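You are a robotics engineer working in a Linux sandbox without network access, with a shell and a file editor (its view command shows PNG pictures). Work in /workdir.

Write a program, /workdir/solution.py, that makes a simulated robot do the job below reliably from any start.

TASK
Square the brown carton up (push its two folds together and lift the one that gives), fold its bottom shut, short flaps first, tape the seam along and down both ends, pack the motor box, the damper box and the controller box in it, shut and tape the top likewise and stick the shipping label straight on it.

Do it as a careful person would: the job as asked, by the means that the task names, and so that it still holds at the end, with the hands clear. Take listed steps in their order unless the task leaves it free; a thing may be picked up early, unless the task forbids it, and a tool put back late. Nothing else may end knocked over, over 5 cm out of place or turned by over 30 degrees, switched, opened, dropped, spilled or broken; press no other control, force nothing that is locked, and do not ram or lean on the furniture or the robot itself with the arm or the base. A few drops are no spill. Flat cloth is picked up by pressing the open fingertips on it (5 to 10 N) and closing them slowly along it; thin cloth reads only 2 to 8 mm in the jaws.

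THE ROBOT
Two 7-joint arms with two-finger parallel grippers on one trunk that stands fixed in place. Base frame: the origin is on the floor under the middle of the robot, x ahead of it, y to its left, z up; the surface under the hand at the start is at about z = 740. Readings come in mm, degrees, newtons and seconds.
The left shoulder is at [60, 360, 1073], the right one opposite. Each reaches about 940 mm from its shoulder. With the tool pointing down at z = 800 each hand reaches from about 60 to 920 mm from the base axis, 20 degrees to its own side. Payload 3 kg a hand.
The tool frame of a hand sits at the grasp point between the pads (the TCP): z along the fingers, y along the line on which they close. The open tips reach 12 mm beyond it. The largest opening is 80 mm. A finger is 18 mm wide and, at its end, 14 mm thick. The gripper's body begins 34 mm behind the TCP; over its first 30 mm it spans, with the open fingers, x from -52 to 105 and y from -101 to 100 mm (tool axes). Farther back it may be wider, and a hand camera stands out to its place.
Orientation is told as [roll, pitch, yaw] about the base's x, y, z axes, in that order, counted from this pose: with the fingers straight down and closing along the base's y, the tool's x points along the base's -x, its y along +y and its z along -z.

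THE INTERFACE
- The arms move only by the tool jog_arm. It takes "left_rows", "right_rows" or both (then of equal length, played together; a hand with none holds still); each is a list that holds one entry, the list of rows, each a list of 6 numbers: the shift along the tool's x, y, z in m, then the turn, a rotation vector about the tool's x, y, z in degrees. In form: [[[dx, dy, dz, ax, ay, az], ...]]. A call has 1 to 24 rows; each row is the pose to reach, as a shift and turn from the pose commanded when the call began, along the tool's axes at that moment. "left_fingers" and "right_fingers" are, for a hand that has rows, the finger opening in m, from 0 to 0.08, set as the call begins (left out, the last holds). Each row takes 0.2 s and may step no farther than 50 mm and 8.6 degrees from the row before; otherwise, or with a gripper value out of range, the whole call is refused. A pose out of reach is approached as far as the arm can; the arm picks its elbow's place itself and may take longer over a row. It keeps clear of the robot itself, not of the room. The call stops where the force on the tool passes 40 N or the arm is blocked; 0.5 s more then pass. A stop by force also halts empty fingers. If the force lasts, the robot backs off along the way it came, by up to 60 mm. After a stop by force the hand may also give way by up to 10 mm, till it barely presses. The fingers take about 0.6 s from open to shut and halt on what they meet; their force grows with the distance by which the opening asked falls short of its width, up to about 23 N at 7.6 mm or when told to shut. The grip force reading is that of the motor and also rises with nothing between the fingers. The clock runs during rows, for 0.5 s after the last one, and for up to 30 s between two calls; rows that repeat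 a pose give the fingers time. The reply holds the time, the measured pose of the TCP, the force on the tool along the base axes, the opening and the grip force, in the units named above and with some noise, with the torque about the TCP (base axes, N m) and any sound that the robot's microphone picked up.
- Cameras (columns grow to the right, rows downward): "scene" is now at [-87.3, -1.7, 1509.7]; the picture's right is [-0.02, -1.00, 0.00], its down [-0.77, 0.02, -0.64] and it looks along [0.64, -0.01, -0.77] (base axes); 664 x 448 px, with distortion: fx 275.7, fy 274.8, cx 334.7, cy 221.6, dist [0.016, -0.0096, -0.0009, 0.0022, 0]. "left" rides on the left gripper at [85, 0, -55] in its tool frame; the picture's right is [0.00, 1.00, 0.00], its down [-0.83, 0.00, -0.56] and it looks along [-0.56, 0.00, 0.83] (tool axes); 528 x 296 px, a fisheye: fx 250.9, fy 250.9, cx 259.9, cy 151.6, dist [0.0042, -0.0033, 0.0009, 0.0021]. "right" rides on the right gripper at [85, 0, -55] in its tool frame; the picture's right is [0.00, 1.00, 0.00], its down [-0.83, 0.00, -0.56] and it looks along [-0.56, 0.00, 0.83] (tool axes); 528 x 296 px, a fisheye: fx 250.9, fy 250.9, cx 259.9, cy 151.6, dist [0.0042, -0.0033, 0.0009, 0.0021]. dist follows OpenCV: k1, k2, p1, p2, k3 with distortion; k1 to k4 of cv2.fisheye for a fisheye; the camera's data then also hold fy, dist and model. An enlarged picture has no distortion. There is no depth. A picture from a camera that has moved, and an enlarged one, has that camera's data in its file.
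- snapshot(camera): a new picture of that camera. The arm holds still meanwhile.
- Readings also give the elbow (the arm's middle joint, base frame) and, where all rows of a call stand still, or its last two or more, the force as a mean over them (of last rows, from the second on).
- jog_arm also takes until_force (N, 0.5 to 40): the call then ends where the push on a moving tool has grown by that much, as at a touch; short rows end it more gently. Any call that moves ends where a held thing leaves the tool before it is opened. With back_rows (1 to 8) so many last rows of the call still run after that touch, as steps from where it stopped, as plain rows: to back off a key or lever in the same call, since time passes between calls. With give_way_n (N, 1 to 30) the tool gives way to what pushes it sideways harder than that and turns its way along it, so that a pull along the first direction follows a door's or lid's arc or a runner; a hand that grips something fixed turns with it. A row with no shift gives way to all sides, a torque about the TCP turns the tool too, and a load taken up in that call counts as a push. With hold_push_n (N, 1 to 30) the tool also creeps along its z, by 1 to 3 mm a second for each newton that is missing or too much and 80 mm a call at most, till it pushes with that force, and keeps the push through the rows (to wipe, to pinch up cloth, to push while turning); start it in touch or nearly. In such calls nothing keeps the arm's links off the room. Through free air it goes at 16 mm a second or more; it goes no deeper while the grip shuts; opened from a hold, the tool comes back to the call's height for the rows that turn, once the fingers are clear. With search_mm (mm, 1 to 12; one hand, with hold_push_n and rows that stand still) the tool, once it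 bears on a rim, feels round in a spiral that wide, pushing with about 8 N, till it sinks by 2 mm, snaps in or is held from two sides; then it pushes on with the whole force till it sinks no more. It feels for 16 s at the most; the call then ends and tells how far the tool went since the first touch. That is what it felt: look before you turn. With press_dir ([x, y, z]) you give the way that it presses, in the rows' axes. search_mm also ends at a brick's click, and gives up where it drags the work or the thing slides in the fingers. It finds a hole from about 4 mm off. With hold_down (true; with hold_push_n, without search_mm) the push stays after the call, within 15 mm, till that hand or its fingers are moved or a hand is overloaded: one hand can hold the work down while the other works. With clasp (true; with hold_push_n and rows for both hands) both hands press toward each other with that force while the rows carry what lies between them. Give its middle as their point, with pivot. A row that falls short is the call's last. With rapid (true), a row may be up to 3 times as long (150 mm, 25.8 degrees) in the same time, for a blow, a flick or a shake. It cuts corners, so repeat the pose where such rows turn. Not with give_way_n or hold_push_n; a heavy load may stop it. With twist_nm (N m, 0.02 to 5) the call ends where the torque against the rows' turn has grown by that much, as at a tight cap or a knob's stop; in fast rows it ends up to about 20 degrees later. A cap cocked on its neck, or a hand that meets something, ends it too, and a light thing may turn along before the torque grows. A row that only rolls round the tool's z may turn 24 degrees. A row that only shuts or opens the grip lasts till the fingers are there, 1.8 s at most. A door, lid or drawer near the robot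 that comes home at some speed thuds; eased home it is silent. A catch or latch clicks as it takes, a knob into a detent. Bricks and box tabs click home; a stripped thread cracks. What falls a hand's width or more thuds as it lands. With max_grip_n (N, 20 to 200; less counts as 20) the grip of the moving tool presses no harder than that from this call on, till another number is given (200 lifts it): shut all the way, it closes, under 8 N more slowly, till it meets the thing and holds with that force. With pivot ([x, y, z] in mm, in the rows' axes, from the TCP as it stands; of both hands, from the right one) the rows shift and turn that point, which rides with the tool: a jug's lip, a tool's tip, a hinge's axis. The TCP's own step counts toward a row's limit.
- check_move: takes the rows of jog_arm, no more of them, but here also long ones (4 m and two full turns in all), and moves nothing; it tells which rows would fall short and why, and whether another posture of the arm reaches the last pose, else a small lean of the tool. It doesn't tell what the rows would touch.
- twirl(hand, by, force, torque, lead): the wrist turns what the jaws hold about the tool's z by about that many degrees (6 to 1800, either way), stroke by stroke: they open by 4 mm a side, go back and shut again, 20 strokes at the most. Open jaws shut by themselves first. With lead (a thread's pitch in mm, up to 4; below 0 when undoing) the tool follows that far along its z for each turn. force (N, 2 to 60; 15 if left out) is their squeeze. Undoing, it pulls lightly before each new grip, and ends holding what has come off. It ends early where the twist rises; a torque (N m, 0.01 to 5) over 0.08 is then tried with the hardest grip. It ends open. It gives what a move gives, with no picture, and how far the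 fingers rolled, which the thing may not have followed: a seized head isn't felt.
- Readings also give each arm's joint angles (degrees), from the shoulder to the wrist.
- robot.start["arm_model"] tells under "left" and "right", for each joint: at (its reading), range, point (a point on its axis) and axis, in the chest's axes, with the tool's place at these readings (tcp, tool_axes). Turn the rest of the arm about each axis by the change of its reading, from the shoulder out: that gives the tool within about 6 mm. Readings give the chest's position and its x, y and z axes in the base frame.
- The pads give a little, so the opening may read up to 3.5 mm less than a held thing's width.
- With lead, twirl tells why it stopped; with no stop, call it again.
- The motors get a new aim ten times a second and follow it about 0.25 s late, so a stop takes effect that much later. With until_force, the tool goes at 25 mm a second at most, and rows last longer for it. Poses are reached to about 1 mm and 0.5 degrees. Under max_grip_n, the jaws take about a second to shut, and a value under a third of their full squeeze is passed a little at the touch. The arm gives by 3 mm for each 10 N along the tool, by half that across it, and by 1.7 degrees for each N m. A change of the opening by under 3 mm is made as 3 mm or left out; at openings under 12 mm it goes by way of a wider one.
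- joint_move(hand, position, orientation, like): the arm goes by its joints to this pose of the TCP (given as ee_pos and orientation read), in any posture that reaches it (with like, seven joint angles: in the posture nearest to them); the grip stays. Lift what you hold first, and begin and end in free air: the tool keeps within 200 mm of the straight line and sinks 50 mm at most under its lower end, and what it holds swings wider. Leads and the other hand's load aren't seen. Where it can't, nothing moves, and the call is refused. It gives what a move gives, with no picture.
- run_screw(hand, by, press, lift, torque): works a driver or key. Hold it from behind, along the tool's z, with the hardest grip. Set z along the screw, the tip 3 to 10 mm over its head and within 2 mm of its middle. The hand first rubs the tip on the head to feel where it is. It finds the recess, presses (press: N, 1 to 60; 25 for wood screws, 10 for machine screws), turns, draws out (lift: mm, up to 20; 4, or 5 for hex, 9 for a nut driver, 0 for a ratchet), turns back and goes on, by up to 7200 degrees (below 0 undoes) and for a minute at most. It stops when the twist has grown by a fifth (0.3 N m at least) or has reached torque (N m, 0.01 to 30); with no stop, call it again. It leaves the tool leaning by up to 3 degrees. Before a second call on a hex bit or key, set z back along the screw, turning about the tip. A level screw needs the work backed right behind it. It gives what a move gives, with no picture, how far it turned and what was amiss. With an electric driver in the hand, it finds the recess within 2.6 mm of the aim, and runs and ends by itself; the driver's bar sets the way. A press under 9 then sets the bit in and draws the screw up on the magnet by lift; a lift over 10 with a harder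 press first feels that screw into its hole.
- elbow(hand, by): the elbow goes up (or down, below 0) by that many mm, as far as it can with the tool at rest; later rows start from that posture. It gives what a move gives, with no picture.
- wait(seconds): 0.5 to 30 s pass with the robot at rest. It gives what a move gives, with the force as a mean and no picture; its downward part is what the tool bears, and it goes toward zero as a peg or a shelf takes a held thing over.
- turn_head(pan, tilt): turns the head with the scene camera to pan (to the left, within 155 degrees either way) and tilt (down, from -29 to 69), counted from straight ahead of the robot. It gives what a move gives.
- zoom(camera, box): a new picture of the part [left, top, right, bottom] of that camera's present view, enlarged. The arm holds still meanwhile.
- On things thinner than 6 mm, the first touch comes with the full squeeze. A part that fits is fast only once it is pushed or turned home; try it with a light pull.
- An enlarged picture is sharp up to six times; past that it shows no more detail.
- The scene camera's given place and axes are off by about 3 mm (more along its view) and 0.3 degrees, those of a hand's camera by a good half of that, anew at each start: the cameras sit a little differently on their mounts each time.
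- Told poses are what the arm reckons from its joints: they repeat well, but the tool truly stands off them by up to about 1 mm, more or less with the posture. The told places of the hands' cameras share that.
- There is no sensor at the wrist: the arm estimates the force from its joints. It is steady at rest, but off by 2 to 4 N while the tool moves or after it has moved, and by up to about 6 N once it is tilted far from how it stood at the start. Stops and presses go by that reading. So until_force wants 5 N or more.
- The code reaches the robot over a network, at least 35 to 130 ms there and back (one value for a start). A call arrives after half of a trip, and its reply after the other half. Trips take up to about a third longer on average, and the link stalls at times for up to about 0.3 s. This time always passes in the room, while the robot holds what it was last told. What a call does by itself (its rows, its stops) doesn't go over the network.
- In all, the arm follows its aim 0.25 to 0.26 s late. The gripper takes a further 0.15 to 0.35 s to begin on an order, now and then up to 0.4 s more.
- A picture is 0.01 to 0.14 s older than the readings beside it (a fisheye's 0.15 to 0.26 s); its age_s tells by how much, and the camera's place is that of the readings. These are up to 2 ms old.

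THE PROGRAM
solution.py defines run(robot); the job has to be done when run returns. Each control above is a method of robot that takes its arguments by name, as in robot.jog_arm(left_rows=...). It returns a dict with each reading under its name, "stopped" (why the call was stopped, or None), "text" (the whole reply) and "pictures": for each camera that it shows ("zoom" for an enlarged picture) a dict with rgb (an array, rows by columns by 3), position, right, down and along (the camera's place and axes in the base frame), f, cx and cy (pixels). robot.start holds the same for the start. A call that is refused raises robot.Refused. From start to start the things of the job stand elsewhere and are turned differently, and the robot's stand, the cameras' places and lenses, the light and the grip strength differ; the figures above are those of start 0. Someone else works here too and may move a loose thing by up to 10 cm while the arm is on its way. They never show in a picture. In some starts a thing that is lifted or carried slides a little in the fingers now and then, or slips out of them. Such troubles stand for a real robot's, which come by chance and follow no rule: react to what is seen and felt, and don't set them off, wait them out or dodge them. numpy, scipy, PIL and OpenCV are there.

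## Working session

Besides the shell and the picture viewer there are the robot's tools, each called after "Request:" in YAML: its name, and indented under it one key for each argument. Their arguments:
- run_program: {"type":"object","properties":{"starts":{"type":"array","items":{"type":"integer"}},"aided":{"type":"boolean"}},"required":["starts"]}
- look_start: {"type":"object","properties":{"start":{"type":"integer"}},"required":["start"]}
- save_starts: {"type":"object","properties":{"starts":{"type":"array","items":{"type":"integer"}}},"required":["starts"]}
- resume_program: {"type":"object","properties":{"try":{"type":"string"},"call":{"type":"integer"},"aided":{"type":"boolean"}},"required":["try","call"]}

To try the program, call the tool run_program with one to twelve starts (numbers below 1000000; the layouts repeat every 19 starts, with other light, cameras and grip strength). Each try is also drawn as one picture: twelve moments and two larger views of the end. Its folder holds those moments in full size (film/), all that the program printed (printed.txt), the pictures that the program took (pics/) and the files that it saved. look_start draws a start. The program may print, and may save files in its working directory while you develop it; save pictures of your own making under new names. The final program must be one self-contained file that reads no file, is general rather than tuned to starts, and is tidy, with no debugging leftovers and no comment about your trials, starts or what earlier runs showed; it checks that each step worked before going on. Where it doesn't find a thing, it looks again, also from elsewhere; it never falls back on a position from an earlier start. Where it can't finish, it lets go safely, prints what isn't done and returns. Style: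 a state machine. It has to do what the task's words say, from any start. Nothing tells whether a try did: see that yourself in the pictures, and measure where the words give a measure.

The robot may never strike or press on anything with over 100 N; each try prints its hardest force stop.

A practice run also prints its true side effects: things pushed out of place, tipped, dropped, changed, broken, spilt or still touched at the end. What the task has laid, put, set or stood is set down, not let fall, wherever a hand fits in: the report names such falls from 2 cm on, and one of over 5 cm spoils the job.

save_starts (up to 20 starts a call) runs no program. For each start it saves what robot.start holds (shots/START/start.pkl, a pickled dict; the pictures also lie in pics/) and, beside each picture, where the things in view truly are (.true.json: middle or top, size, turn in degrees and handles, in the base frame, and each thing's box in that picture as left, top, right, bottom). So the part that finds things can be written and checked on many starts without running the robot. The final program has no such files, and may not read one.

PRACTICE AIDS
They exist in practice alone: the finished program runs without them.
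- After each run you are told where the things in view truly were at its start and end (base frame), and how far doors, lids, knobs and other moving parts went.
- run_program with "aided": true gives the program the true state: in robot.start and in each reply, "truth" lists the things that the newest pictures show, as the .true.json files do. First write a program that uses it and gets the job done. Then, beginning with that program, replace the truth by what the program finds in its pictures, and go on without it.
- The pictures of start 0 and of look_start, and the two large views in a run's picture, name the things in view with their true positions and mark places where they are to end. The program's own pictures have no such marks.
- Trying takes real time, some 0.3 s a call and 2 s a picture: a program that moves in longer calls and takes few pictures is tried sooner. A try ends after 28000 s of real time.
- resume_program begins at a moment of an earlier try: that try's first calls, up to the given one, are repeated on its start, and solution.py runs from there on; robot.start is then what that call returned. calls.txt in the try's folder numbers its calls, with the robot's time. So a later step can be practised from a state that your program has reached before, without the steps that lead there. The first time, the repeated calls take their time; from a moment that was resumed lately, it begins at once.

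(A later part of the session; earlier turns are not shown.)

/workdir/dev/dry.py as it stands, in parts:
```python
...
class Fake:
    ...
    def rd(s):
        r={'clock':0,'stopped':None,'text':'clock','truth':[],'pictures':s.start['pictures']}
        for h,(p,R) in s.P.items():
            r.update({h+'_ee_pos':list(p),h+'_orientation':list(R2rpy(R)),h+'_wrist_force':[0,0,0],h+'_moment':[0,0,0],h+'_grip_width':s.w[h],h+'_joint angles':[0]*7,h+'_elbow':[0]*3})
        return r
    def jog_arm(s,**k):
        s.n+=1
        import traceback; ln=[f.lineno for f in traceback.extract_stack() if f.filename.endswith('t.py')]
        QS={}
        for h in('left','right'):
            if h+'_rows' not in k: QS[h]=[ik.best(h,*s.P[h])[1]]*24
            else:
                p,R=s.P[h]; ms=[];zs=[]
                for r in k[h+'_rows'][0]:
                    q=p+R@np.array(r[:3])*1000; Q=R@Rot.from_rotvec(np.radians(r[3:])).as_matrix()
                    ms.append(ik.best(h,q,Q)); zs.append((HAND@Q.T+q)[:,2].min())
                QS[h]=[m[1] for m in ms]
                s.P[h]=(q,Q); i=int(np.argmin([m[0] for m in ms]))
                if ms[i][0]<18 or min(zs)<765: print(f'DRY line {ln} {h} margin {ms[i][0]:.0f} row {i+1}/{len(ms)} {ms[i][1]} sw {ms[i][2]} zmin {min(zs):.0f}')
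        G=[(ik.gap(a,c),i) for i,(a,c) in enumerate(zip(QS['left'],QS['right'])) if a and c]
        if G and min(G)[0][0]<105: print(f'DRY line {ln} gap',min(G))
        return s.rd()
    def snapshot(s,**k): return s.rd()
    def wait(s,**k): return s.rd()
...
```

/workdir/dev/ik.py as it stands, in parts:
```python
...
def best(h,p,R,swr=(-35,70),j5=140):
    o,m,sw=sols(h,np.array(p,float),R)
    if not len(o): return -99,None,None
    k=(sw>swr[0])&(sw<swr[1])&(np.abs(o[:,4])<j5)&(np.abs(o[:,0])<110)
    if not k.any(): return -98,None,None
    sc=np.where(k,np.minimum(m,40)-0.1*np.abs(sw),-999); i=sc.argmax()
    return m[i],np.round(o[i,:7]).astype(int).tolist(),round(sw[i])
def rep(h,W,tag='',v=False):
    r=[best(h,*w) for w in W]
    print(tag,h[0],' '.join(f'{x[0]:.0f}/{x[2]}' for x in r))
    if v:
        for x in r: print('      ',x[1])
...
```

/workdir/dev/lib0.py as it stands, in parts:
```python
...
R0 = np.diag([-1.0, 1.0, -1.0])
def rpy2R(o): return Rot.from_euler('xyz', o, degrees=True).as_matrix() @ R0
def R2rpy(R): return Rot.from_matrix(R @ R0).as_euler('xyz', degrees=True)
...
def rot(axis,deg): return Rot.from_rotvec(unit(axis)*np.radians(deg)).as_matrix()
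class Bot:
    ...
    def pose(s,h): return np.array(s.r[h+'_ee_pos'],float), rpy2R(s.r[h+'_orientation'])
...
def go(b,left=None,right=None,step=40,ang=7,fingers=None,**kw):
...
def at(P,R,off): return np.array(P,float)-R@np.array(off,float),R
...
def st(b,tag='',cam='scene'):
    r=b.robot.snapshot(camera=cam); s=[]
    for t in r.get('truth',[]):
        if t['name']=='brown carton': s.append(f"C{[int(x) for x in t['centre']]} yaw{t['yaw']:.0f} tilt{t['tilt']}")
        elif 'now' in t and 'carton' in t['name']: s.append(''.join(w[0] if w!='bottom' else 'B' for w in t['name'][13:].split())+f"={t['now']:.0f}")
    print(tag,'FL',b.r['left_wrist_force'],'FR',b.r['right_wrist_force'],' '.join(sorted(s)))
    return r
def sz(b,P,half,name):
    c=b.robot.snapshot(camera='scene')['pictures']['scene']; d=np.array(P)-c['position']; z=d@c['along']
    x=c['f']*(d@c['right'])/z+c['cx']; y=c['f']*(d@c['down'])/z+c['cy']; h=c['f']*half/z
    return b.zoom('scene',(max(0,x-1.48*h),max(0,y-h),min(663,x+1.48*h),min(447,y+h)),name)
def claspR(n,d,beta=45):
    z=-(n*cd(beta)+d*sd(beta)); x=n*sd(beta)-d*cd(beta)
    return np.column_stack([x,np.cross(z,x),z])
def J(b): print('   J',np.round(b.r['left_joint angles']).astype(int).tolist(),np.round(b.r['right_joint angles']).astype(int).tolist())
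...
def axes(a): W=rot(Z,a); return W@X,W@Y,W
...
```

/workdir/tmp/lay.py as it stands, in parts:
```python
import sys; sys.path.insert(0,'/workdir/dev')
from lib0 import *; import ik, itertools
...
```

View /workdir/tmp/o.png

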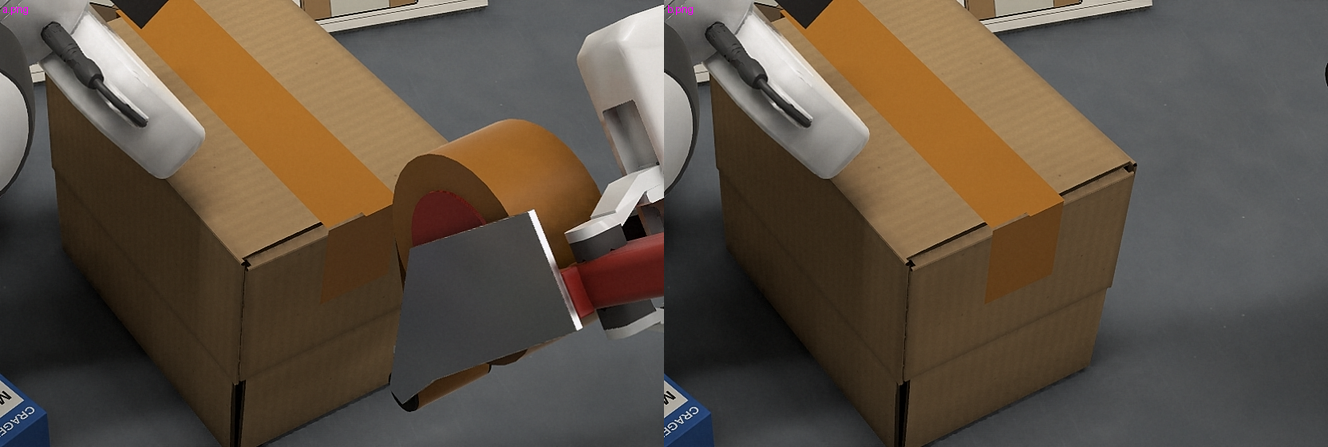

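View /workdir/start0/pics/000_scene.png

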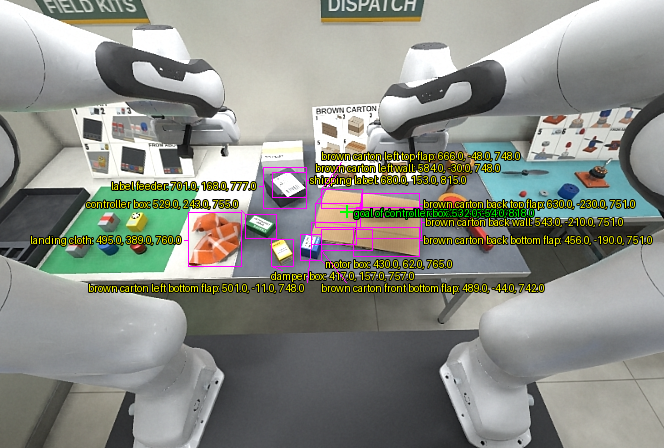

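```bash
cd /workdir; cat > tmp/f2.py <<'E'
import sys; sys.path.insert(0,'/workdir/dev')
from lib0 import *
import ik
def hands(M,a,roll,beta,gap,sgn):
    e,n,W=axes(a); Q=rot(n,sgn*roll); up=Q@(-Z)   # carton's up direction
    out=[]
    for s in (1,-1):
        R=claspR(s*n,-up,0)      # camera toward up
        R=rot(np.cross(s*n,up),beta)@R
        out.append(at(M+s*n*(78.8+gap),R,[0,0,12]))
    return out
for M,a in (((582,-237),19),((582,-237),0),((560,-150),0),((620,-100),0),((620,-100),15),((560,-200),-20)):
  for sgn in (1,-1):
    W=[hands(np.array([*M,z]),a,r,be,0,sgn) for r,be,z in ((0,-15,860),(0,-15,925),(45,-5,925),(90,5,925),(135,15,925),(180,25,925),(180,25,798))]
    print(M,a,sgn, W[0][0][1][:,0].round(2), W[0][0][1][:,2].round(2), W[-1][0][1][:,2].round(2))
    ik.rep('left',[w[0] for w in W],v=(a==19)); ik.rep('right',[w[1] for w in W],v=(a==19))
E
python tmp/f2.py
```

```text
(582, -237) 19 1 [-0.08  0.24 -0.97] [ 0.31 -0.91 -0.26] [ 0.3  -0.86 -0.42]
 l 31/28 31/19 40/39 27/54 -12/69 38/6 31/18
       [6, 47, 39, 106, 133, 32, -178]
       [10, 36, 35, 109, 133, 32, -167]
       [-9, 51, 54, 109, 124, 36, -134]
       [-17, 64, 64, 110, 137, 34, -113]
       [-11, 79, 65, 117, -14, -45, 72]
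       [33, 30, 12, 107, 126, 27, 32]
       [21, 48, 24, 100, 133, 28, 12]
 r 48/-2 50/0 45/0 50/0 56/2 53/1 50/1
       [-13, 45, -2, 96, 55, 99, -149]
       [-15, 38, 0, 99, 54, 100, -144]
       [-17, 46, 1, 91, 57, 112, -100]
       [-17, 43, -1, 98, 65, 109, -56]
       [-19, 35, 3, 107, 63, 95, -11]
       [-14, 32, 2, 103, 50, 92, 37]
       [-13, 47, 1, 98, 51, 85, 30]
(582, -237) 19 -1 [-0.08  0.24 -0.97] [ 0.31 -0.91 -0.26] [ 0.3  -0.86 -0.42]
 l 31/28 31/19 20/69 34/55 41/2 38/6 31/18
       [6, 47, 39, 106, 133, 32, -178]
       [10, 36, 35, 109, 133, 32, -167]
       [-22, 76, 73, 106, 139, 20, 98]
       [-17, 64, 65, 108, 116, 30, 85]
       [35, 32, 3, 110, 123, 54, 76]
       [33, 30, 12, 107, 126, 27, 32]
       [21, 48, 24, 100, 133, 28, 12]
 r 48/-2 50/0 38/46 6/68 40/-6 53/1 50/1
       [-13, 45, -2, 96, 55, 99, -149]
       [-15, 38, 0, 99, 54, 100, -144]
       [-62, 60, 55, 102, 29, 83, -172]
       [-65, 80, 67, 93, 10, 90, -203]
       [-8, 46, -8, 86, 54, 115, 79]
       [-14, 32, 2, 103, 50, 92, 37]
       [-13, 47, 1, 98, 51, 85, 30]
(582, -237) 0 1 [ 0.    0.26 -0.97] [ 0.   -0.97 -0.26] [ 0.   -0.91 -0.42]
 l 51/0 53/3 52/0 40/-1 41/2 53/3 48/-1
 r 57/1 54/-1 60/2 54/1 47/3 52/2 57/2
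(582, -237) 0 -1 [ 0.    0.26 -0.97] [ 0.   -0.97 -0.26] [-0.   -0.91 -0.42]
 l 51/0 53/3 27/-29 -23/59 31/9 53/3 48/-1
 r 57/1 54/-1 36/56 2/-21 40/2 52/2 57/2
(560, -150) 0 1 [ 0.    0.26 -0.97] [ 0.   -0.97 -0.26] [ 0.   -0.91 -0.42]
 l 58/1 57/0 58/0 47/1 44/1 57/-1 58/-1
 r 49/-2 46/-2 51/-1 45/3 40/-1 44/-2 50/-1
(560, -150) 0 -1 [ 0.    0.26 -0.97] [ 0.   -0.97 -0.26] [-0.   -0.91 -0.42]
 l 58/1 57/0 24/-32 1/17 36/-7 57/-1 58/-1
 r 49/-2 46/-2 33/61 2/-6 42/2 44/-2 50/-1
(620, -100) 0 1 [ 0.    0.26 -0.97] [ 0.   -0.97 -0.26] [ 0.   -0.91 -0.42]
 l 56/0 58/-6 56/-2 55/2 53/2 59/16 54/-5
 r 60/2 57/6 60/7 56/-5 50/-6 55/3 59/-4
(620, -100) 0 -1 [ 0.    0.26 -0.97] [ 0.   -0.97 -0.26] [-0.   -0.91 -0.42]
 l 56/0 58/-6 26/-32 -30/55 31/17 59/16 54/-5
 r 60/2 57/6 32/60 -42/47 38/-17 55/3 59/-4
(620, -100) 15 1 [-0.07  0.25 -0.97] [ 0.25 -0.93 -0.26] [ 0.23 -0.88 -0.42]
 l 45/2 48/1 47/1 40/14 37/34 55/-1 47/1
 r 49/-2 51/-1 47/-3 52/-6 57/6 53/0 49/-2
(620, -100) 15 -1 [-0.07  0.25 -0.97] [ 0.25 -0.93 -0.26] [ 0.23 -0.88 -0.42]
 l 45/2 48/1 20/-25 12/39 40/3 55/-1 47/1
 r 49/-2 51/-1 37/50 6/70 36/-16 53/0 49/-2
(560, -200) -20 1 [ 0.09  0.24 -0.97] [-0.33 -0.91 -0.26] [-0.31 -0.85 -0.42]
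 l 44/7 46/8 43/10 48/-9 52/-1 47/0 42/8
 r 34/-5 30/21 34/6 29/1 25/-1 29/13 36/-9
(560, -200) -20 -1 [ 0.09  0.24 -0.97] [-0.33 -0.91 -0.26] [-0.31 -0.85 -0.42]
 l 44/7 46/8 33/51 2/68 25/-9 47/0 42/8
 r 34/-5 30/21 21/70 7/17 37/5 29/13 36/-9
```

```bash
cd /workdir; cat >> dev/lib0.py <<'E'
def tipat(P,R,nrm,y=0):
    """pose whose fingertip touches the plane through P with outward normal nrm"""
    d=R.T@(-nrm); reach=5*abs(d[0])+4
    return at(np.array(P,float)+nrm*reach,R,[0,y,8])
def clasp2(M,a,roll,beta,gap):
    e,n,W=axes(a); up=rot(n,roll)@(-Z); out=[]
    for s in (1,-1):
        R=rot(np.cross(s*n,up),beta)@claspR(s*n,-up,0)
        out.append(tipat(np.array(M,float)+s*n*(78.8+gap),R,s*n))
    return out
E
cat > dev/t.py <<'E'
def run(robot):
    np.set_printoptions(suppress=True)
    b=Bot(robot)
    def both(W,**k): go(b,left=[clasp2(*w)[0] for w in W],right=[clasp2(*w)[1] for w in W],**k)
    r=st(b,'begin'); print([(t['name'][13:],t.get('centre'),t.get('size')) for t in r['truth'] if 'carton' in t['name'] and 'flap' not in t['name']])
    M=[582,-237]; a=19
    both([([*M,1020],a,0,-30,70)],fingers={'left':76,'right':76}); J(b)
    both([([*M,900],a,0,-20,40),([*M,860],a,0,-20,12)]); J(b)
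    both([([*M,860],a,0,-20,-3.5)],step=4); st(b,'clasp')
    E=[590,-200]
    both([([*M,890],a,0,-20,-3.5),([*E,935],0,0,-20,-3.5)],step=20,ang=4); st(b,'up')
    both([([*E,935],0,r,-20+r/4,-3.5) for r in range(15,91,15)],ang=8); st(b,'90'); sz(b,[*E,935],250,'a')
    both([([*E,935],0,r,-20+r/4,-3.5) for r in range(105,181,15)],ang=8); st(b,'180'); J(b)
    both([([*E,815],0,180,25,-3.5)],step=20); r=st(b,'low'); sz(b,[*E,835],250,'b')
    print([(t['name'][13:],t.get('centre')) for t in r['truth'] if 'carton' in t['name'] and 'flap' not in t['name']])
    for z in (805,800,796,792): both([([*E,z],0,180,25,-3.5)],step=4); st(b,z)
E
python dev/dry.py 5; cat dev/lib0.py dev/t.py > solution.py
```

```text
[]
[]
```

Request:
resume_program:
  try: "042_start5"
  call: 148
  aided: true

```text
start 5: the program ran to its end; ended at 326 s after 9 calls; force stops 1, the hardest at 50 N; side effects: ship carton is still touched; ship carton back is still touched; ship carton front bottom is still touched; picture: runs/044_start5/film.png
truly, at the start (base frame, mm): brown carton middle [605.0, -264.0, 742.0], turned -85.0 degrees; motor box middle [489.0, -48.0, 765.0], turned 121.0 degrees; brown carton inside top [561.0, -268.0, 818.0], turned -85.0 degrees; damper box middle [478.0, 47.0, 757.0], turned 40.0 degrees; controller box middle [583.0, 98.0, 755.0], turned 84.0 degrees; shipping label middle [697.0, -33.0, 815.0], turned -106.0 degrees; brown carton back bottom flap middle [529.0, -421.0, 751.0], turned to 0.0 degrees (shut 90.0, open 0.0); brown carton back wall middle [618.0, -414.0, 751.0], turned to 178.0 degrees (shut 90.0, open 0.0); brown carton front bottom flap middle [517.0, -272.0, 742.0], turned to 0.0 degrees (shut 90.0, open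 0.0); landing cloth middle [545.0, 239.0, 760.0], its own corners [[571.0, 339.0, 741.0], [606.0, 260.0, 756.0], [576.0, 188.0, 782.0], [428.0, 276.0, 741.0]], 23% lying open; brown carton left bottom flap middle [518.0, -236.0, 748.0], turned to 0.0 degrees (shut 90.0, open 0.0); brown carton back top flap middle [706.0, -406.0, 751.0], turned to 0.0 degrees (shut 90.0, open 0.0); brown carton left wall middle [603.0, -229.0, 748.0], turned to 2.0 degrees (shut 90.0, open 0.0); brown carton front top flap middle [694.0, -257.0, 742.0], turned to 0.0 degrees (shut 90.0, open 0.0); label feeder middle [723.0, -40.0, 777.0], turned -106.0 degrees; brown carton left top flap middle [687.0, -222.0, 748.0], turned to 0.0 degrees (shut 90.0, open 0.0)
truly, at the end (base frame, mm): brown carton middle [560.0, -285.0, 866.0], turned 3.0 degrees; motor box middle [489.0, -48.0, 765.0], turned 121.0 degrees; brown carton inside top [556.0, -208.0, 911.0], turned 3.0 degrees; damper box middle [478.0, 47.0, 757.0], turned 40.0 degrees; controller box middle [583.0, 98.0, 755.0], turned 84.0 degrees; shipping label middle [694.0, -22.0, 815.0], turned -112.0 degrees; brown carton back bottom flap middle [557.0, -169.0, 917.0], turned to 90.3 degrees (shut 90.0, open 0.0); brown carton front bottom flap middle [558.0, -247.0, 917.0], turned to 90.3 degrees (shut 90.0, open 0.0); brown carton back wall middle [555.0, -131.0, 866.0], turned to 91.5 degrees (shut 90.0, open 0.0); brown carton left bottom flap middle [484.0, -213.0, 913.0], turned to 90.0 degrees (shut 90.0, open 0.0); brown carton back top flap middle [555.0, -132.0, 778.0], turned to 1.4 degrees (shut 90.0, open 0.0); brown carton front top flap middle [560.0, -286.0, 778.0], turned to -1.3 degrees (shut 90.0, open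 0.0); brown carton left wall middle [446.0, -214.0, 866.0], turned to 88.5 degrees (shut 90.0, open 0.0); brown carton right top flap middle [669.0, -202.0, 782.0], turned to -0.0 degrees (shut 90.0, open 0.0); label feeder middle [718.0, -31.0, 777.0], turned -112.0 degrees; brown carton left top flap middle [447.0, -214.0, 782.0], turned to 1.4 degrees (shut 90.0, open 0.0)
truly, parts that move: brown carton back bottom flap turns from 90 (shut) to 0 (open) degrees: 0 at the start, 0 to 90.3 on the way, 90.3 at the end; brown carton back wall turns from 90 (shut) to 0 (open) degrees: 178 at the start, 91.5 to 178 on the way, 91.5 at the end; brown carton front bottom flap turns from 90 (shut) to 0 (open) degrees: 0 at the start, 0 to 90.3 on the way, 90.3 at the end; brown carton left bottom flap turns from 90 (shut) to 0 (open) degrees: 0 at the start, 0 to 90 on the way, 90 at the end; brown carton back top flap turns from 90 (shut) to 0 (open) degrees: 0 at the start, 0 to 2.4 on the way, 1.4 at the end; brown carton left wall turns from 90 (shut) to 0 (open) degrees: 2 at the start, 2 to 88.5 on the way, 88.5 at the end; brown carton front top flap turns from 90 (shut) to 0 (open) degrees: 0 at the start, -1.3 to 0 on the way, -1.3 at the end; brown carton left top flap turns from 90 (shut) to 0 (open) degrees: 0 at the start, 0 to 1.4 on the way, 1.4 at the end
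begin FL [-0.6, 0.1, 0.7] FR [0.5, -0.1, 0.5] bBf=90 bw=92 fBf=90 lBf=90 lw=88
[('inside', None, [208.0, 138.0]), ('back wall', [559.0, -163.0, 866.0], None), ('left wall', [476.0, -272.0, 866.0], None)]
   J [-29, 41, 68, 132, -25, -15, -27] [-21, 29, 3, 92, 44, 100, -136]
   J [-9, 70, 52, 116, -30, -30, -41] [-19, 44, 4, 97, 49, 92, -147]
clasp FL [-5.6, 12.8, 14.9] FR [2.8, -8.2, -1.8] bBf=90 btf=2 bw=92 fBf=90 lBf=90 ltf=1 lw=88 rtf=-0
up FL [-1.7, 1.6, 2.0] FR [-0.7, -3.7, -2.7] bBf=90 btf=2 bw=92 fBf=90 lBf=90 ltf=1 lw=88 rtf=-0
STOP stopped in row 7 (right hand): the force on the tool passed its limit at 50 N (the readings are from after the stop); the commanded pose is now the measured one
 t 326.0 | l [591.5, -111.6, 936.4] [-77.6, -49.5, -15.7] F[-1.7, 1.3, 2.1] w76.2 | r [603.0, -290.7, 954.7] [77.6, -53.3, 14.7] F[2.0, -2.7, 2.1] w75.8 stopped in row 7 (right hand): the force on the tool passed its limit at 50 N (the readings are from after the stop); the commanded pose is now the measured one
   J [-31, 92, 79, 109, -3, 17, -56] [-20, 29, 6, 114, 68, 93, -108]
 FL [-1.7, 1.3, 2.1] FR [2.0, -2.7, 2.1] bBf=90 btf=1 bw=92 fBf=90 lBf=90 ltf=1 lw=88 rtf=-0
```

```bash
cd /workdir; python - <<'E'
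import re
s=open('dev/dry.py').read()
s=s.replace("                if ms[i][0]<18 or","""                qq=[s.q.get(h)]+QS[h]; s.q[h]=QS[h][-1]
                jj=[(int(np.abs(np.array(a)-c)[3:].max()),k,a,c) for k,(a,c) in enumerate(zip(qq,qq[1:])) if a and c]
                if jj and max(jj)[0]>35: print(f'DRY line {ln} {h} JUMP',max(jj))
                q6=[(a[5],k) for k,a in enumerate(QS[h]) if a]
                if q6 and min(q6)[0]<22: print(f'DRY line {ln} {h} q6',min(q6))
                if ms[i][0]<18 or""")
s=s.replace("s.n=0","s.n=0; s.q={}")
open('dev/dry.py','w').write(s)
E
cat > dev/t.py <<'E'
def run(robot):
    np.set_printoptions(suppress=True)
    b=Bot(robot)
    def both(W,**k): go(b,left=[clasp2(*w)[0] for w in W],right=[clasp2(*w)[1] for w in W],**k)
    M=[582,-237]; a=19
    both([([560,-180,1120],-15,0,-60,70),([560,-180,1080],-15,0,-20,70),([*M,1020],a,0,-20,70)],fingers={'left':76,'right':76}); J(b)
    both([([*M,900],a,0,-20,40),([*M,860],a,0,-20,12)]); J(b)
    both([([*M,860],a,0,-20,-3.5)],step=4); st(b,'clasp')
    E=[590,-200]
    both([([*M,890],a,0,-20,-3.5),([*E,935],0,0,-20,-3.5)],step=20,ang=4); st(b,'up')
    both([([*E,935],0,r,-20+r/4,-3.5) for r in range(15,91,15)],ang=8); st(b,'90'); sz(b,[*E,935],250,'a')
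    both([([*E,935],0,r,-20+r/4,-3.5) for r in range(105,181,15)],ang=8); st(b,'180'); J(b)
    both([([*E,815],0,180,25,-3.5)],step=20); r=st(b,'low'); sz(b,[*E,835],250,'b')
    print([(t['name'][13:],t.get('centre')) for t in r['truth'] if 'carton' in t['name'] and 'flap' not in t['name']])
    for z in (805,800,796,792): both([([*E,z],0,180,25,-3.5)],step=4); st(b,z)
E
python dev/dry.py 5; cat dev/lib0.py dev/t.py > solution.py; python - <<'E'
import sys; sys.path.insert(0,'/workdir/dev')
from lib0 import *
import ik
for w in (([560,-180,1120],-15,0,-60,70),([560,-180,1080],-15,0,-20,70),([582,-237,1020],19,0,-20,70),([582,-237,860],19,0,-20,0),([590,-190,860],15,0,-20,0),([590,-190,860],0,0,-20,0)):
    print(w,ik.best('left',*clasp2(*w)[0]),ik.best('right',*clasp2(*w)[1]))
E
```

```text
[]
([560, -180, 1120], -15, 0, -60, 70) (np.float64(47.61981474355826), [29, 15, -1, 95, 32, 66, -89], 0) (np.float64(39.24623265030303), [-13, -20, 5, 135, 35, 66, -98], -2)
([560, -180, 1080], -15, 0, -20, 70) (np.float64(54.039931262726576), [12, 20, 10, 104, 73, 72, -121], 4) (np.float64(33.141052436744246), [-30, -10, 9, 141, 72, 82, -131], -2)
([582, -237, 1020], 19, 0, -20, 70) (np.float64(40.77988495200758), [34, 11, 6, 124, 123, 35, -142], 1) (np.float64(43.200313557468455), [-19, 34, -2, 89, 51, 109, -137], -1)
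([582, -237, 860], 19, 0, -20, 0) (np.float64(30.6813715320896), [16, 42, 29, 106, 133, 30, -168], 19) (np.float64(50.185064370978495), [-16, 42, 2, 99, 51, 92, -148], 2)
([590, -190, 860], 15, 0, -20, 0) (np.float64(40.419266326627906), [23, 36, 14, 112, 124, 42, -156], 8) (np.float64(53.76630179012051), [-9, 40, -1, 104, 59, 88, -148], 0)
([590, -190, 860], 0, 0, -20, 0) (np.float64(54.21460758012429), [30, 40, 2, 104, 103, 55, -143], 1) (np.float64(54.70440288797208), [-10, 31, 0, 119, 71, 78, -150], 0)
```

Request:
resume_program:
  try: "042_start5"
  call: 148
  aided: true

```text
start 5: the program ran to its end; ended at 321 s after 3 calls; force stops 1, the hardest at 40 N; side effects: ship motor is still touched; picture: runs/045_start5/film.png
truly, at the start (base frame, mm): brown carton middle [605.0, -264.0, 742.0], turned -85.0 degrees; motor box middle [489.0, -48.0, 765.0], turned 121.0 degrees; brown carton inside top [561.0, -268.0, 818.0], turned -85.0 degrees; damper box middle [478.0, 47.0, 757.0], turned 40.0 degrees; controller box middle [583.0, 98.0, 755.0], turned 84.0 degrees; shipping label middle [697.0, -33.0, 815.0], turned -106.0 degrees; brown carton back bottom flap middle [529.0, -421.0, 751.0], turned to 0.0 degrees (shut 90.0, open 0.0); brown carton back wall middle [618.0, -414.0, 751.0], turned to 178.0 degrees (shut 90.0, open 0.0); brown carton front bottom flap middle [517.0, -272.0, 742.0], turned to 0.0 degrees (shut 90.0, open 0.0); landing cloth middle [545.0, 239.0, 760.0], its own corners [[571.0, 339.0, 741.0], [606.0, 260.0, 756.0], [576.0, 188.0, 782.0], [428.0, 276.0, 741.0]], 23% lying open; brown carton left bottom flap middle [518.0, -236.0, 748.0], turned to 0.0 degrees (shut 90.0, open 0.0); brown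 carton back top flap middle [706.0, -406.0, 751.0], turned to 0.0 degrees (shut 90.0, open 0.0); brown carton left wall middle [603.0, -229.0, 748.0], turned to 2.0 degrees (shut 90.0, open 0.0); brown carton front top flap middle [694.0, -257.0, 742.0], turned to 0.0 degrees (shut 90.0, open 0.0); label feeder middle [723.0, -40.0, 777.0], turned -106.0 degrees; brown carton left top flap middle [687.0, -222.0, 748.0], turned to 0.0 degrees (shut 90.0, open 0.0)
truly, at the end (base frame, mm): brown carton middle [605.0, -310.0, 866.0], turned 19.0 degrees; motor box middle [489.0, -48.0, 765.0], turned 121.0 degrees; brown carton inside top [580.0, -237.0, 911.0], turned 19.0 degrees; damper box middle [478.0, 47.0, 757.0], turned 40.0 degrees; controller box middle [583.0, 98.0, 755.0], turned 84.0 degrees; shipping label middle [694.0, -22.0, 815.0], turned -112.0 degrees; brown carton back wall middle [559.0, -163.0, 866.0], turned to 91.5 degrees (shut 90.0, open 0.0); brown carton back bottom flap middle [571.0, -199.0, 917.0], turned to 90.3 degrees (shut 90.0, open 0.0); brown carton front bottom flap middle [592.0, -273.0, 917.0], turned to 90.3 degrees (shut 90.0, open 0.0); brown carton front top flap middle [604.0, -309.0, 778.0], turned to 0.5 degrees (shut 90.0, open 0.0); brown carton back top flap middle [559.0, -164.0, 778.0], turned to 1.6 degrees (shut 90.0, open 0.0); brown carton right bottom flap middle [651.0, -212.0, 913.0], turned to 90.0 degrees (shut 90.0, open 0.0); brown carton left bottom flap middle [512.0, -261.0, 913.0], turned to 90.0 degrees (shut 90.0, open 0.0); brown carton right wall middle [688.0, -201.0, 866.0], turned to 88.5 degrees (shut 90.0, open 0.0); brown carton left wall middle [476.0, -272.0, 866.0], turned to 88.5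 degrees (shut 90.0, open 0.0); brown carton right top flap middle [688.0, -201.0, 782.0], turned to -0.0 degrees (shut 90.0, open 0.0)
truly, parts that move: brown carton back bottom flap turns from 90 (shut) to 0 (open) degrees: 0 at the start, 0 to 90.3 on the way, 90.3 at the end; brown carton back wall turns from 90 (shut) to 0 (open) degrees: 178 at the start, 91.5 to 178 on the way, 91.5 at the end; brown carton front bottom flap turns from 90 (shut) to 0 (open) degrees: 0 at the start, 0 to 90.3 on the way, 90.3 at the end; brown carton left bottom flap turns from 90 (shut) to 0 (open) degrees: 0 at the start, 0 to 90 on the way, 90 at the end; brown carton back top flap turns from 90 (shut) to 0 (open) degrees: 0 at the start, 0 to 1.6 on the way, 1.6 at the end; brown carton left wall turns from 90 (shut) to 0 (open) degrees: 2 at the start, 2 to 88.5 on the way, 88.5 at the end; brown carton front top flap turns from 90 (shut) to 0 (open) degrees: 0 at the start, 0 to 0.5 on the way, 0.5 at the end; brown carton left top flap turns from 90 (shut) to 0 (open) degrees: 0 at the start, 0 to 1.4 on the way, 1.4 at the end
   J [-32, 59, 78, 135, -1, -24, -63] [-1, 36, -25, 88, 60, 117, -141]
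STOP stopped in row 6 (left hand): the force on the tool passed its limit at 40 N (the readings are from after the stop); the commanded pose is now the measured one
 t 321.0 | l [547.9, -134.4, 868.0] [-0.6, -69.6, -70.3] F[-3.4, -0.4, 5.0] w76.2 | r [617.7, -337.9, 868.4] [-0.2, -70.2, 109.1] F[-0.3, -1.2, -2.8] w75.8 stopped in row 6 (left hand): the force on the tool passed its limit at 40 N (the readings are from after the stop); the commanded pose is now the measured one
   J [-17, 80, 64, 119, -12, -28, -69] [4, 46, -23, 95, 63, 105, -153]
 FL [-3.4, -0.4, 5.0] FR [-0.3, -1.2, -2.8] C[605, -310, 866] yaw19 tilt90 bBf=90 btf=2 bw=92 fBf=90 ftf=0 lBf=90 lw=88 rBf=90 rtf=-0 rw=88
```

```bash
cd /workdir; cat >> dev/lib0.py <<'E'
def jm(b,h,pose,like):
    like=list(like)
    if h=='left': like=[-like[0],like[1],-like[2],like[3],-like[4],like[5],-like[6]]
    b.r=b.robot.joint_move(hand=h,position=[float(x) for x in pose[0]],orientation=[float(x) for x in R2rpy(pose[1])],like=like); b.cmd[h]=pose
E
grep -n "joint\|elbow" runs/045_start5/calls.txt | head; python - <<'E'
import pickle
s=pickle.load(open('/workdir/shots/5/start.pkl','rb'))
print(s['left_joint angles'],s['right_joint angles'],s['left_ee_pos'],s['right_ee_pos'])
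print([ (j['range']) for j in s['arm_model']['left']['joints']] if 'joints' in s['arm_model']['left'] else s['arm_model']['left'])
import sys; sys.path.insert(0,'/workdir/dev')
from lib0 import *
import ik
print(ik.best('left',s['left_ee_pos'],R0),ik.best('right',s['right_ee_pos'],R0))
E
```

```text
[29.8, -0.9, 4.8, 131.7, 0.1, 49.2, 34.5] [-4.2, -8.4, 0.4, 137.5, 0.1, 51.0, -3.9] [480.1, 70.9, 994.8] [532.9, -391.1, 1012.7]
{'at': [29.76, -0.93, 4.78, 131.73, 0.1, 49.2, 34.52], 'range': [[-164.0, 164.0], [-99.0, 99.0], [-164.0, 164.0], [6.0, 174.0], [-164.0, 164.0], [-33.0, 179.0], [-209.0, 119.0]], 'point': [[60.0, 360.0, 0.0], [60.0, 360.0, 0.0], [55.6, 362.5, 316.0], [123.5, 315.8, 317.3], [407.5, 120.6, 128.8], [407.5, 120.6, 128.8], [480.0, 70.8, 21.8]], 'axis': [[0.0, 0.0, -1.0], [0.4963, 0.8681, 0.0], [0.0141, -0.0081, -0.9999], [0.567, 0.8237, 0.0014], [-0.6241, 0.4285, 0.6534], [0.5661, 0.8244, 0.0001], [-0.0001, 0.0, 1.0]], 'slides': [False, False, False, False, False, False, False], 'tcp': [480.0, 70.8, -78.2], 'tool_axes': [[-1.0, -0.0007, -0.0001], [-0.0007, 1.0, 0.0], [0.0001, 0.0, -1.0]]}
(np.float64(42.27072214261949), [4, -1, 31, 132, 1, 49, 34], -1) (np.float64(36.59411218790504), [-2, -8, -2, 137, 0, 51, -4], 0)
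```

```bash
cd /workdir; python - <<'E'
s=open('dev/lib0.py').read()
s=s.replace("    if h=='left': like=[-like[0],like[1],-like[2],like[3],-like[4],like[5],-like[6]]\n","")
open('dev/lib0.py','w').write(s)
s=open('dev/dry.py').read()
s=s.replace("    def snapshot(","    def joint_move(s,hand,position,orientation,like=None):\n        s.P[hand]=(np.array(position),rpy2R(orientation)); s.q[hand]=None; return s.rd()\n    def snapshot(")
open('dev/dry.py','w').write(s)
E
cat > dev/t.py <<'E'
def run(robot):
    np.set_printoptions(suppress=True)
    b=Bot(robot); J(b)
    def both(W,**k): go(b,left=[clasp2(*w)[0] for w in W],right=[clasp2(*w)[1] for w in W],**k)
    M=[582,-237]; a=19
    L,R=clasp2([*M,1020],a,0,-20,70)
    jm(b,'left',L,[34, 11, 6, 124, 123, 35, -142]); J(b); jm(b,'right',R,[-19, 34, -2, 89, 51, 109, -137]); J(b)
    both([([*M,920],a,0,-25,40),([*M,875],a,0,-25,12)],fingers={'left':76,'right':76}); J(b)
    both([([*M,875],a,0,-25,-3.5)],step=4); st(b,'clasp')
    E=[590,-220]
    both([([*M,900],a,0,-25,-3.5),([*E,945],-5,0,-25,-3.5)],step=20,ang=4); st(b,'up'); J(b)
    both([([*E,945],-5,r,-25+r*.33,-3.5) for r in range(15,91,15)],ang=8); st(b,'90'); sz(b,[*E,935],250,'a'); J(b)
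    both([([*E,945],-5,r,-25+r*.33,-3.5) for r in range(105,181,15)],ang=8); st(b,'180'); J(b)
    both([([*E,815],-5,180,35,-3.5)],step=20); r=st(b,'low'); sz(b,[*E,835],250,'b')
    print([(t['name'][13:],t.get('centre')) for t in r['truth'] if 'carton' in t['name'] and 'flap' not in t['name']])
E
python dev/dry.py 5; cat dev/lib0.py dev/t.py > solution.py
```

```text
[]
```

Request:
resume_program:
  try: "042_start5"
  call: 148
  aided: true

```text
start 5: the program ran to its end; ended at 330 s after 9 calls; force stops 1, the hardest at 42 N; side effects: ship carton is still touched; ship carton back is still touched; ship carton back bottom is still touched; picture: runs/046_start5/film.png
truly, at the start (base frame, mm): brown carton middle [605.0, -264.0, 742.0], turned -85.0 degrees; motor box middle [489.0, -48.0, 765.0], turned 121.0 degrees; brown carton inside top [561.0, -268.0, 818.0], turned -85.0 degrees; damper box middle [478.0, 47.0, 757.0], turned 40.0 degrees; controller box middle [583.0, 98.0, 755.0], turned 84.0 degrees; shipping label middle [697.0, -33.0, 815.0], turned -106.0 degrees; brown carton back bottom flap middle [529.0, -421.0, 751.0], turned to 0.0 degrees (shut 90.0, open 0.0); brown carton back wall middle [618.0, -414.0, 751.0], turned to 178.0 degrees (shut 90.0, open 0.0); brown carton front bottom flap middle [517.0, -272.0, 742.0], turned to 0.0 degrees (shut 90.0, open 0.0); landing cloth middle [545.0, 239.0, 760.0], its own corners [[571.0, 339.0, 741.0], [606.0, 260.0, 756.0], [576.0, 188.0, 782.0], [428.0, 276.0, 741.0]], 23% lying open; brown carton left bottom flap middle [518.0, -236.0, 748.0], turned to 0.0 degrees (shut 90.0, open 0.0); brown carton back top flap middle [706.0, -406.0, 751.0], turned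 to 0.0 degrees (shut 90.0, open 0.0); brown carton left wall middle [603.0, -229.0, 748.0], turned to 2.0 degrees (shut 90.0, open 0.0); brown carton front top flap middle [694.0, -257.0, 742.0], turned to 0.0 degrees (shut 90.0, open 0.0); label feeder middle [723.0, -40.0, 777.0], turned -106.0 degrees; brown carton left top flap middle [687.0, -222.0, 748.0], turned to 0.0 degrees (shut 90.0, open 0.0)
truly, at the end (base frame, mm): brown carton middle [534.0, -302.0, 869.0], turned 7.0 degrees; motor box middle [489.0, -48.0, 765.0], turned 121.0 degrees; brown carton inside top [525.0, -226.0, 913.0], turned 7.0 degrees; damper box middle [478.0, 47.0, 757.0], turned 40.0 degrees; controller box middle [583.0, 98.0, 755.0], turned 84.0 degrees; shipping label middle [694.0, -22.0, 815.0], turned -112.0 degrees; brown carton front bottom flap middle [530.0, -264.0, 919.0], turned to 90.2 degrees (shut 90.0, open 0.0); brown carton right bottom flap middle [600.0, -215.0, 914.0], turned to 89.9 degrees (shut 90.0, open 0.0); brown carton back bottom flap middle [524.0, -187.0, 919.0], turned to 90.2 degrees (shut 90.0, open 0.0); brown carton right wall middle [637.0, -211.0, 866.0], turned to 88.5 degrees (shut 90.0, open 0.0); brown carton back wall middle [518.0, -149.0, 869.0], turned to 91.5 degrees (shut 90.0, open 0.0); brown carton left bottom flap middle [454.0, -236.0, 917.0], turned to 89.9 degrees (shut 90.0, open 0.0); brown carton front top flap middle [532.0, -302.0, 780.0], turned to 1.3 degrees (shut 90.0, open 0.0); brown carton left wall middle [415.0, -240.0, 871.0], turned to 88.5 degrees (shut 90.0, open 0.0); brown carton right top flap middle [635.0, -212.0, 781.0], turned to -0.0 degrees (shut 90.0, open 0.0); brown carton back top flap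 middle [517.0, -151.0, 780.0], turned to 2.4 degrees (shut 90.0, open 0.0)
truly, parts that move: brown carton back bottom flap turns from 90 (shut) to 0 (open) degrees: 0 at the start, 0 to 90.3 on the way, 90.2 at the end; brown carton back wall turns from 90 (shut) to 0 (open) degrees: 178 at the start, 91.5 to 178 on the way, 91.5 at the end; brown carton front bottom flap turns from 90 (shut) to 0 (open) degrees: 0 at the start, 0 to 90.3 on the way, 90.2 at the end; brown carton left bottom flap turns from 90 (shut) to 0 (open) degrees: 0 at the start, 0 to 90 on the way, 89.9 at the end; brown carton back top flap turns from 90 (shut) to 0 (open) degrees: 0 at the start, 0 to 2.4 on the way, 2.4 at the end; brown carton left wall turns from 90 (shut) to 0 (open) degrees: 2 at the start, 2 to 88.5 on the way, 88.5 at the end; brown carton front top flap turns from 90 (shut) to 0 (open) degrees: 0 at the start, 0 to 1.3 on the way, 1.3 at the end; brown carton left top flap turns from 90 (shut) to 0 (open) degrees: 0 at the start, 0 to 1.4 on the way, 1.4 at the end
   J [-92, 34, 131, 128, -26, 78, -10] [-14, 12, -20, 112, 4, 57, -46]
   J [32, 11, 8, 124, 123, 35, -142] [-14, 12, -20, 112, 4, 57, -46]
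   J [32, 11, 8, 124, 123, 35, -142] [-20, 34, 0, 88, 50, 109, -136]
   J [36, 34, 7, 109, 131, 33, -153] [-15, 39, 1, 100, 49, 90, -146]
clasp FL [-5.6, 11.3, 1.7] FR [3.6, -12.8, -1.1] C[605, -311, 866] yaw19 tilt90 bBf=90 btf=1 bw=92 fBf=90 ftf=1 lBf=90 lw=88 rBf=90 rtf=-0 rw=88
up FL [-2.1, 7.0, 0.8] FR [-0.2, -9.3, -3.2] C[566, -294, 894] yaw-5 tilt90 bBf=90 btf=1 bw=92 fBf=90 ftf=1 lBf=90 lw=88 rBf=90 rtf=-0 rw=88
   J [30, 34, 4, 100, 87, 52, -127] [-15, 16, 2, 126, 68, 75, -142]
STOP stopped in row 11 (left hand): the force on the tool passed its limit at 42 N (the readings are from after the stop); the commanded pose is now the measured one
 t 329.5 | l [609.8, -129.6, 968.5] [-89.6, -27.6, -7.0] F[-2.6, -0.2, 7.2] w75.6 | r [582.5, -307.8, 945.7] [88.0, -24.4, -0.9] F[-1.1, -3.5, -3.4] w75.8 stopped in row 11 (left hand): the force on the tool passed its limit at 42 N (the readings are from after the stop); the commanded pose is now the measured one
   J [20, 40, 10, 97, 101, 71, -78] [-18, 29, 0, 120, 75, 97, -84]
 FL [-2.6, -0.2, 7.2] FR [-1.1, -3.5, -3.4] C[534, -302, 869] yaw7 tilt90 bBf=90 btf=2 bw=92 fBf=90 ftf=1 lBf=90 lw=88 rBf=90 rtf=-0 rw=88
```

View /workdir/runs/046_start5/film.png

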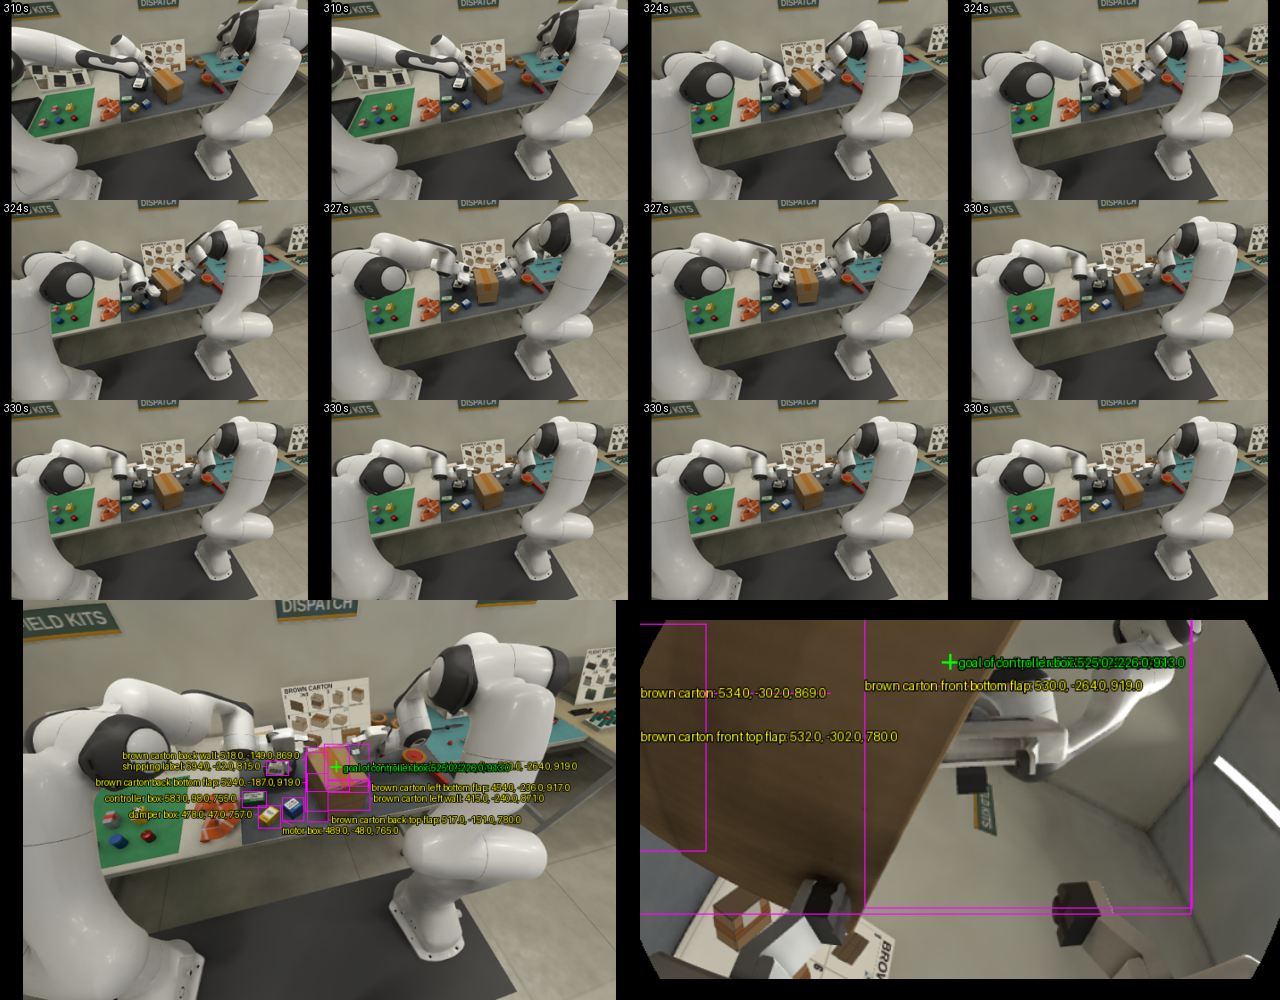

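```bash
cd /workdir; tail -12 runs/046_start5/calls.txt | cut -c1-200; ls runs/046_start5/pics runs/046_start5/film
```

```text
146 308.7 s jog_arm
147 310.7 s jog_arm
148 313.3 s jog_arm
149 317.8 s joint_move
150 320.6 s joint_move
151 322.9 s jog_arm
152 324.3 s jog_arm
153 324.4 s snapshot
154 326.8 s jog_arm
155 326.9 s snapshot
156 329.5 s jog_arm
157 329.5 s snapshot
runs/046_start5/film:
00_310s.png
01_310s.png
02_324s.png
03_324s.png
04_324s.png
05_327s.png
06_327s.png
07_330s.png
08_330s.png
09_330s.png
10_330s.png
11_330s.png

runs/046_start5/pics:
198_scene.json
198_scene.png
200_scene.json
200_scene.png
202_scene.json
202_scene.png
```

```bash
cd /workdir; cat > dev/t.py <<'E'
def run(robot):
    np.set_printoptions(suppress=True)
    b=Bot(robot); J(b)
    def both(W,**k): go(b,left=[clasp2(*w)[0] for w in W],right=[clasp2(*w)[1] for w in W],**k)
    M=[582,-237]; a=19
    b.cmd['left'],b.cmd['right']=clasp2([*M,875],a,0,-25,-3.5)
    g=-5
    both([([*M,875],a,0,-25,g)],step=4); st(b,'clasp')
    both([([*M,900],a,0,-25,g)],step=5); st(b,'up25')
    both([([*M,945],a,0,-25,g)],step=10); st(b,'up70')
    E=[590,-220]
    both([([*E,945],-5,0,-25,g)],step=5,ang=1.5); st(b,'yaw'); J(b)
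    both([([*E,945],-5,r,-25+r*.33,g) for r in range(15,46,15)],ang=3); st(b,'45'); J(b)
    both([([*E,945],-5,r,-25+r*.33,g) for r in range(60,91,15)],ang=3); st(b,'90'); sz(b,[*E,935],250,'a'); J(b)
    both([([*E,945],-5,r,-25+r*.33,g) for r in range(105,181,15)],ang=3); st(b,'180'); J(b)
    both([([*E,815],-5,180,35,g)],step=10); r=st(b,'low'); sz(b,[*E,835],250,'b')
    print([(t['name'][13:],t.get('centre')) for t in r['truth'] if 'carton' in t['name'] and 'flap' not in t['name']])
E
cat dev/lib0.py dev/t.py > solution.py
```

```text
(no output)
```

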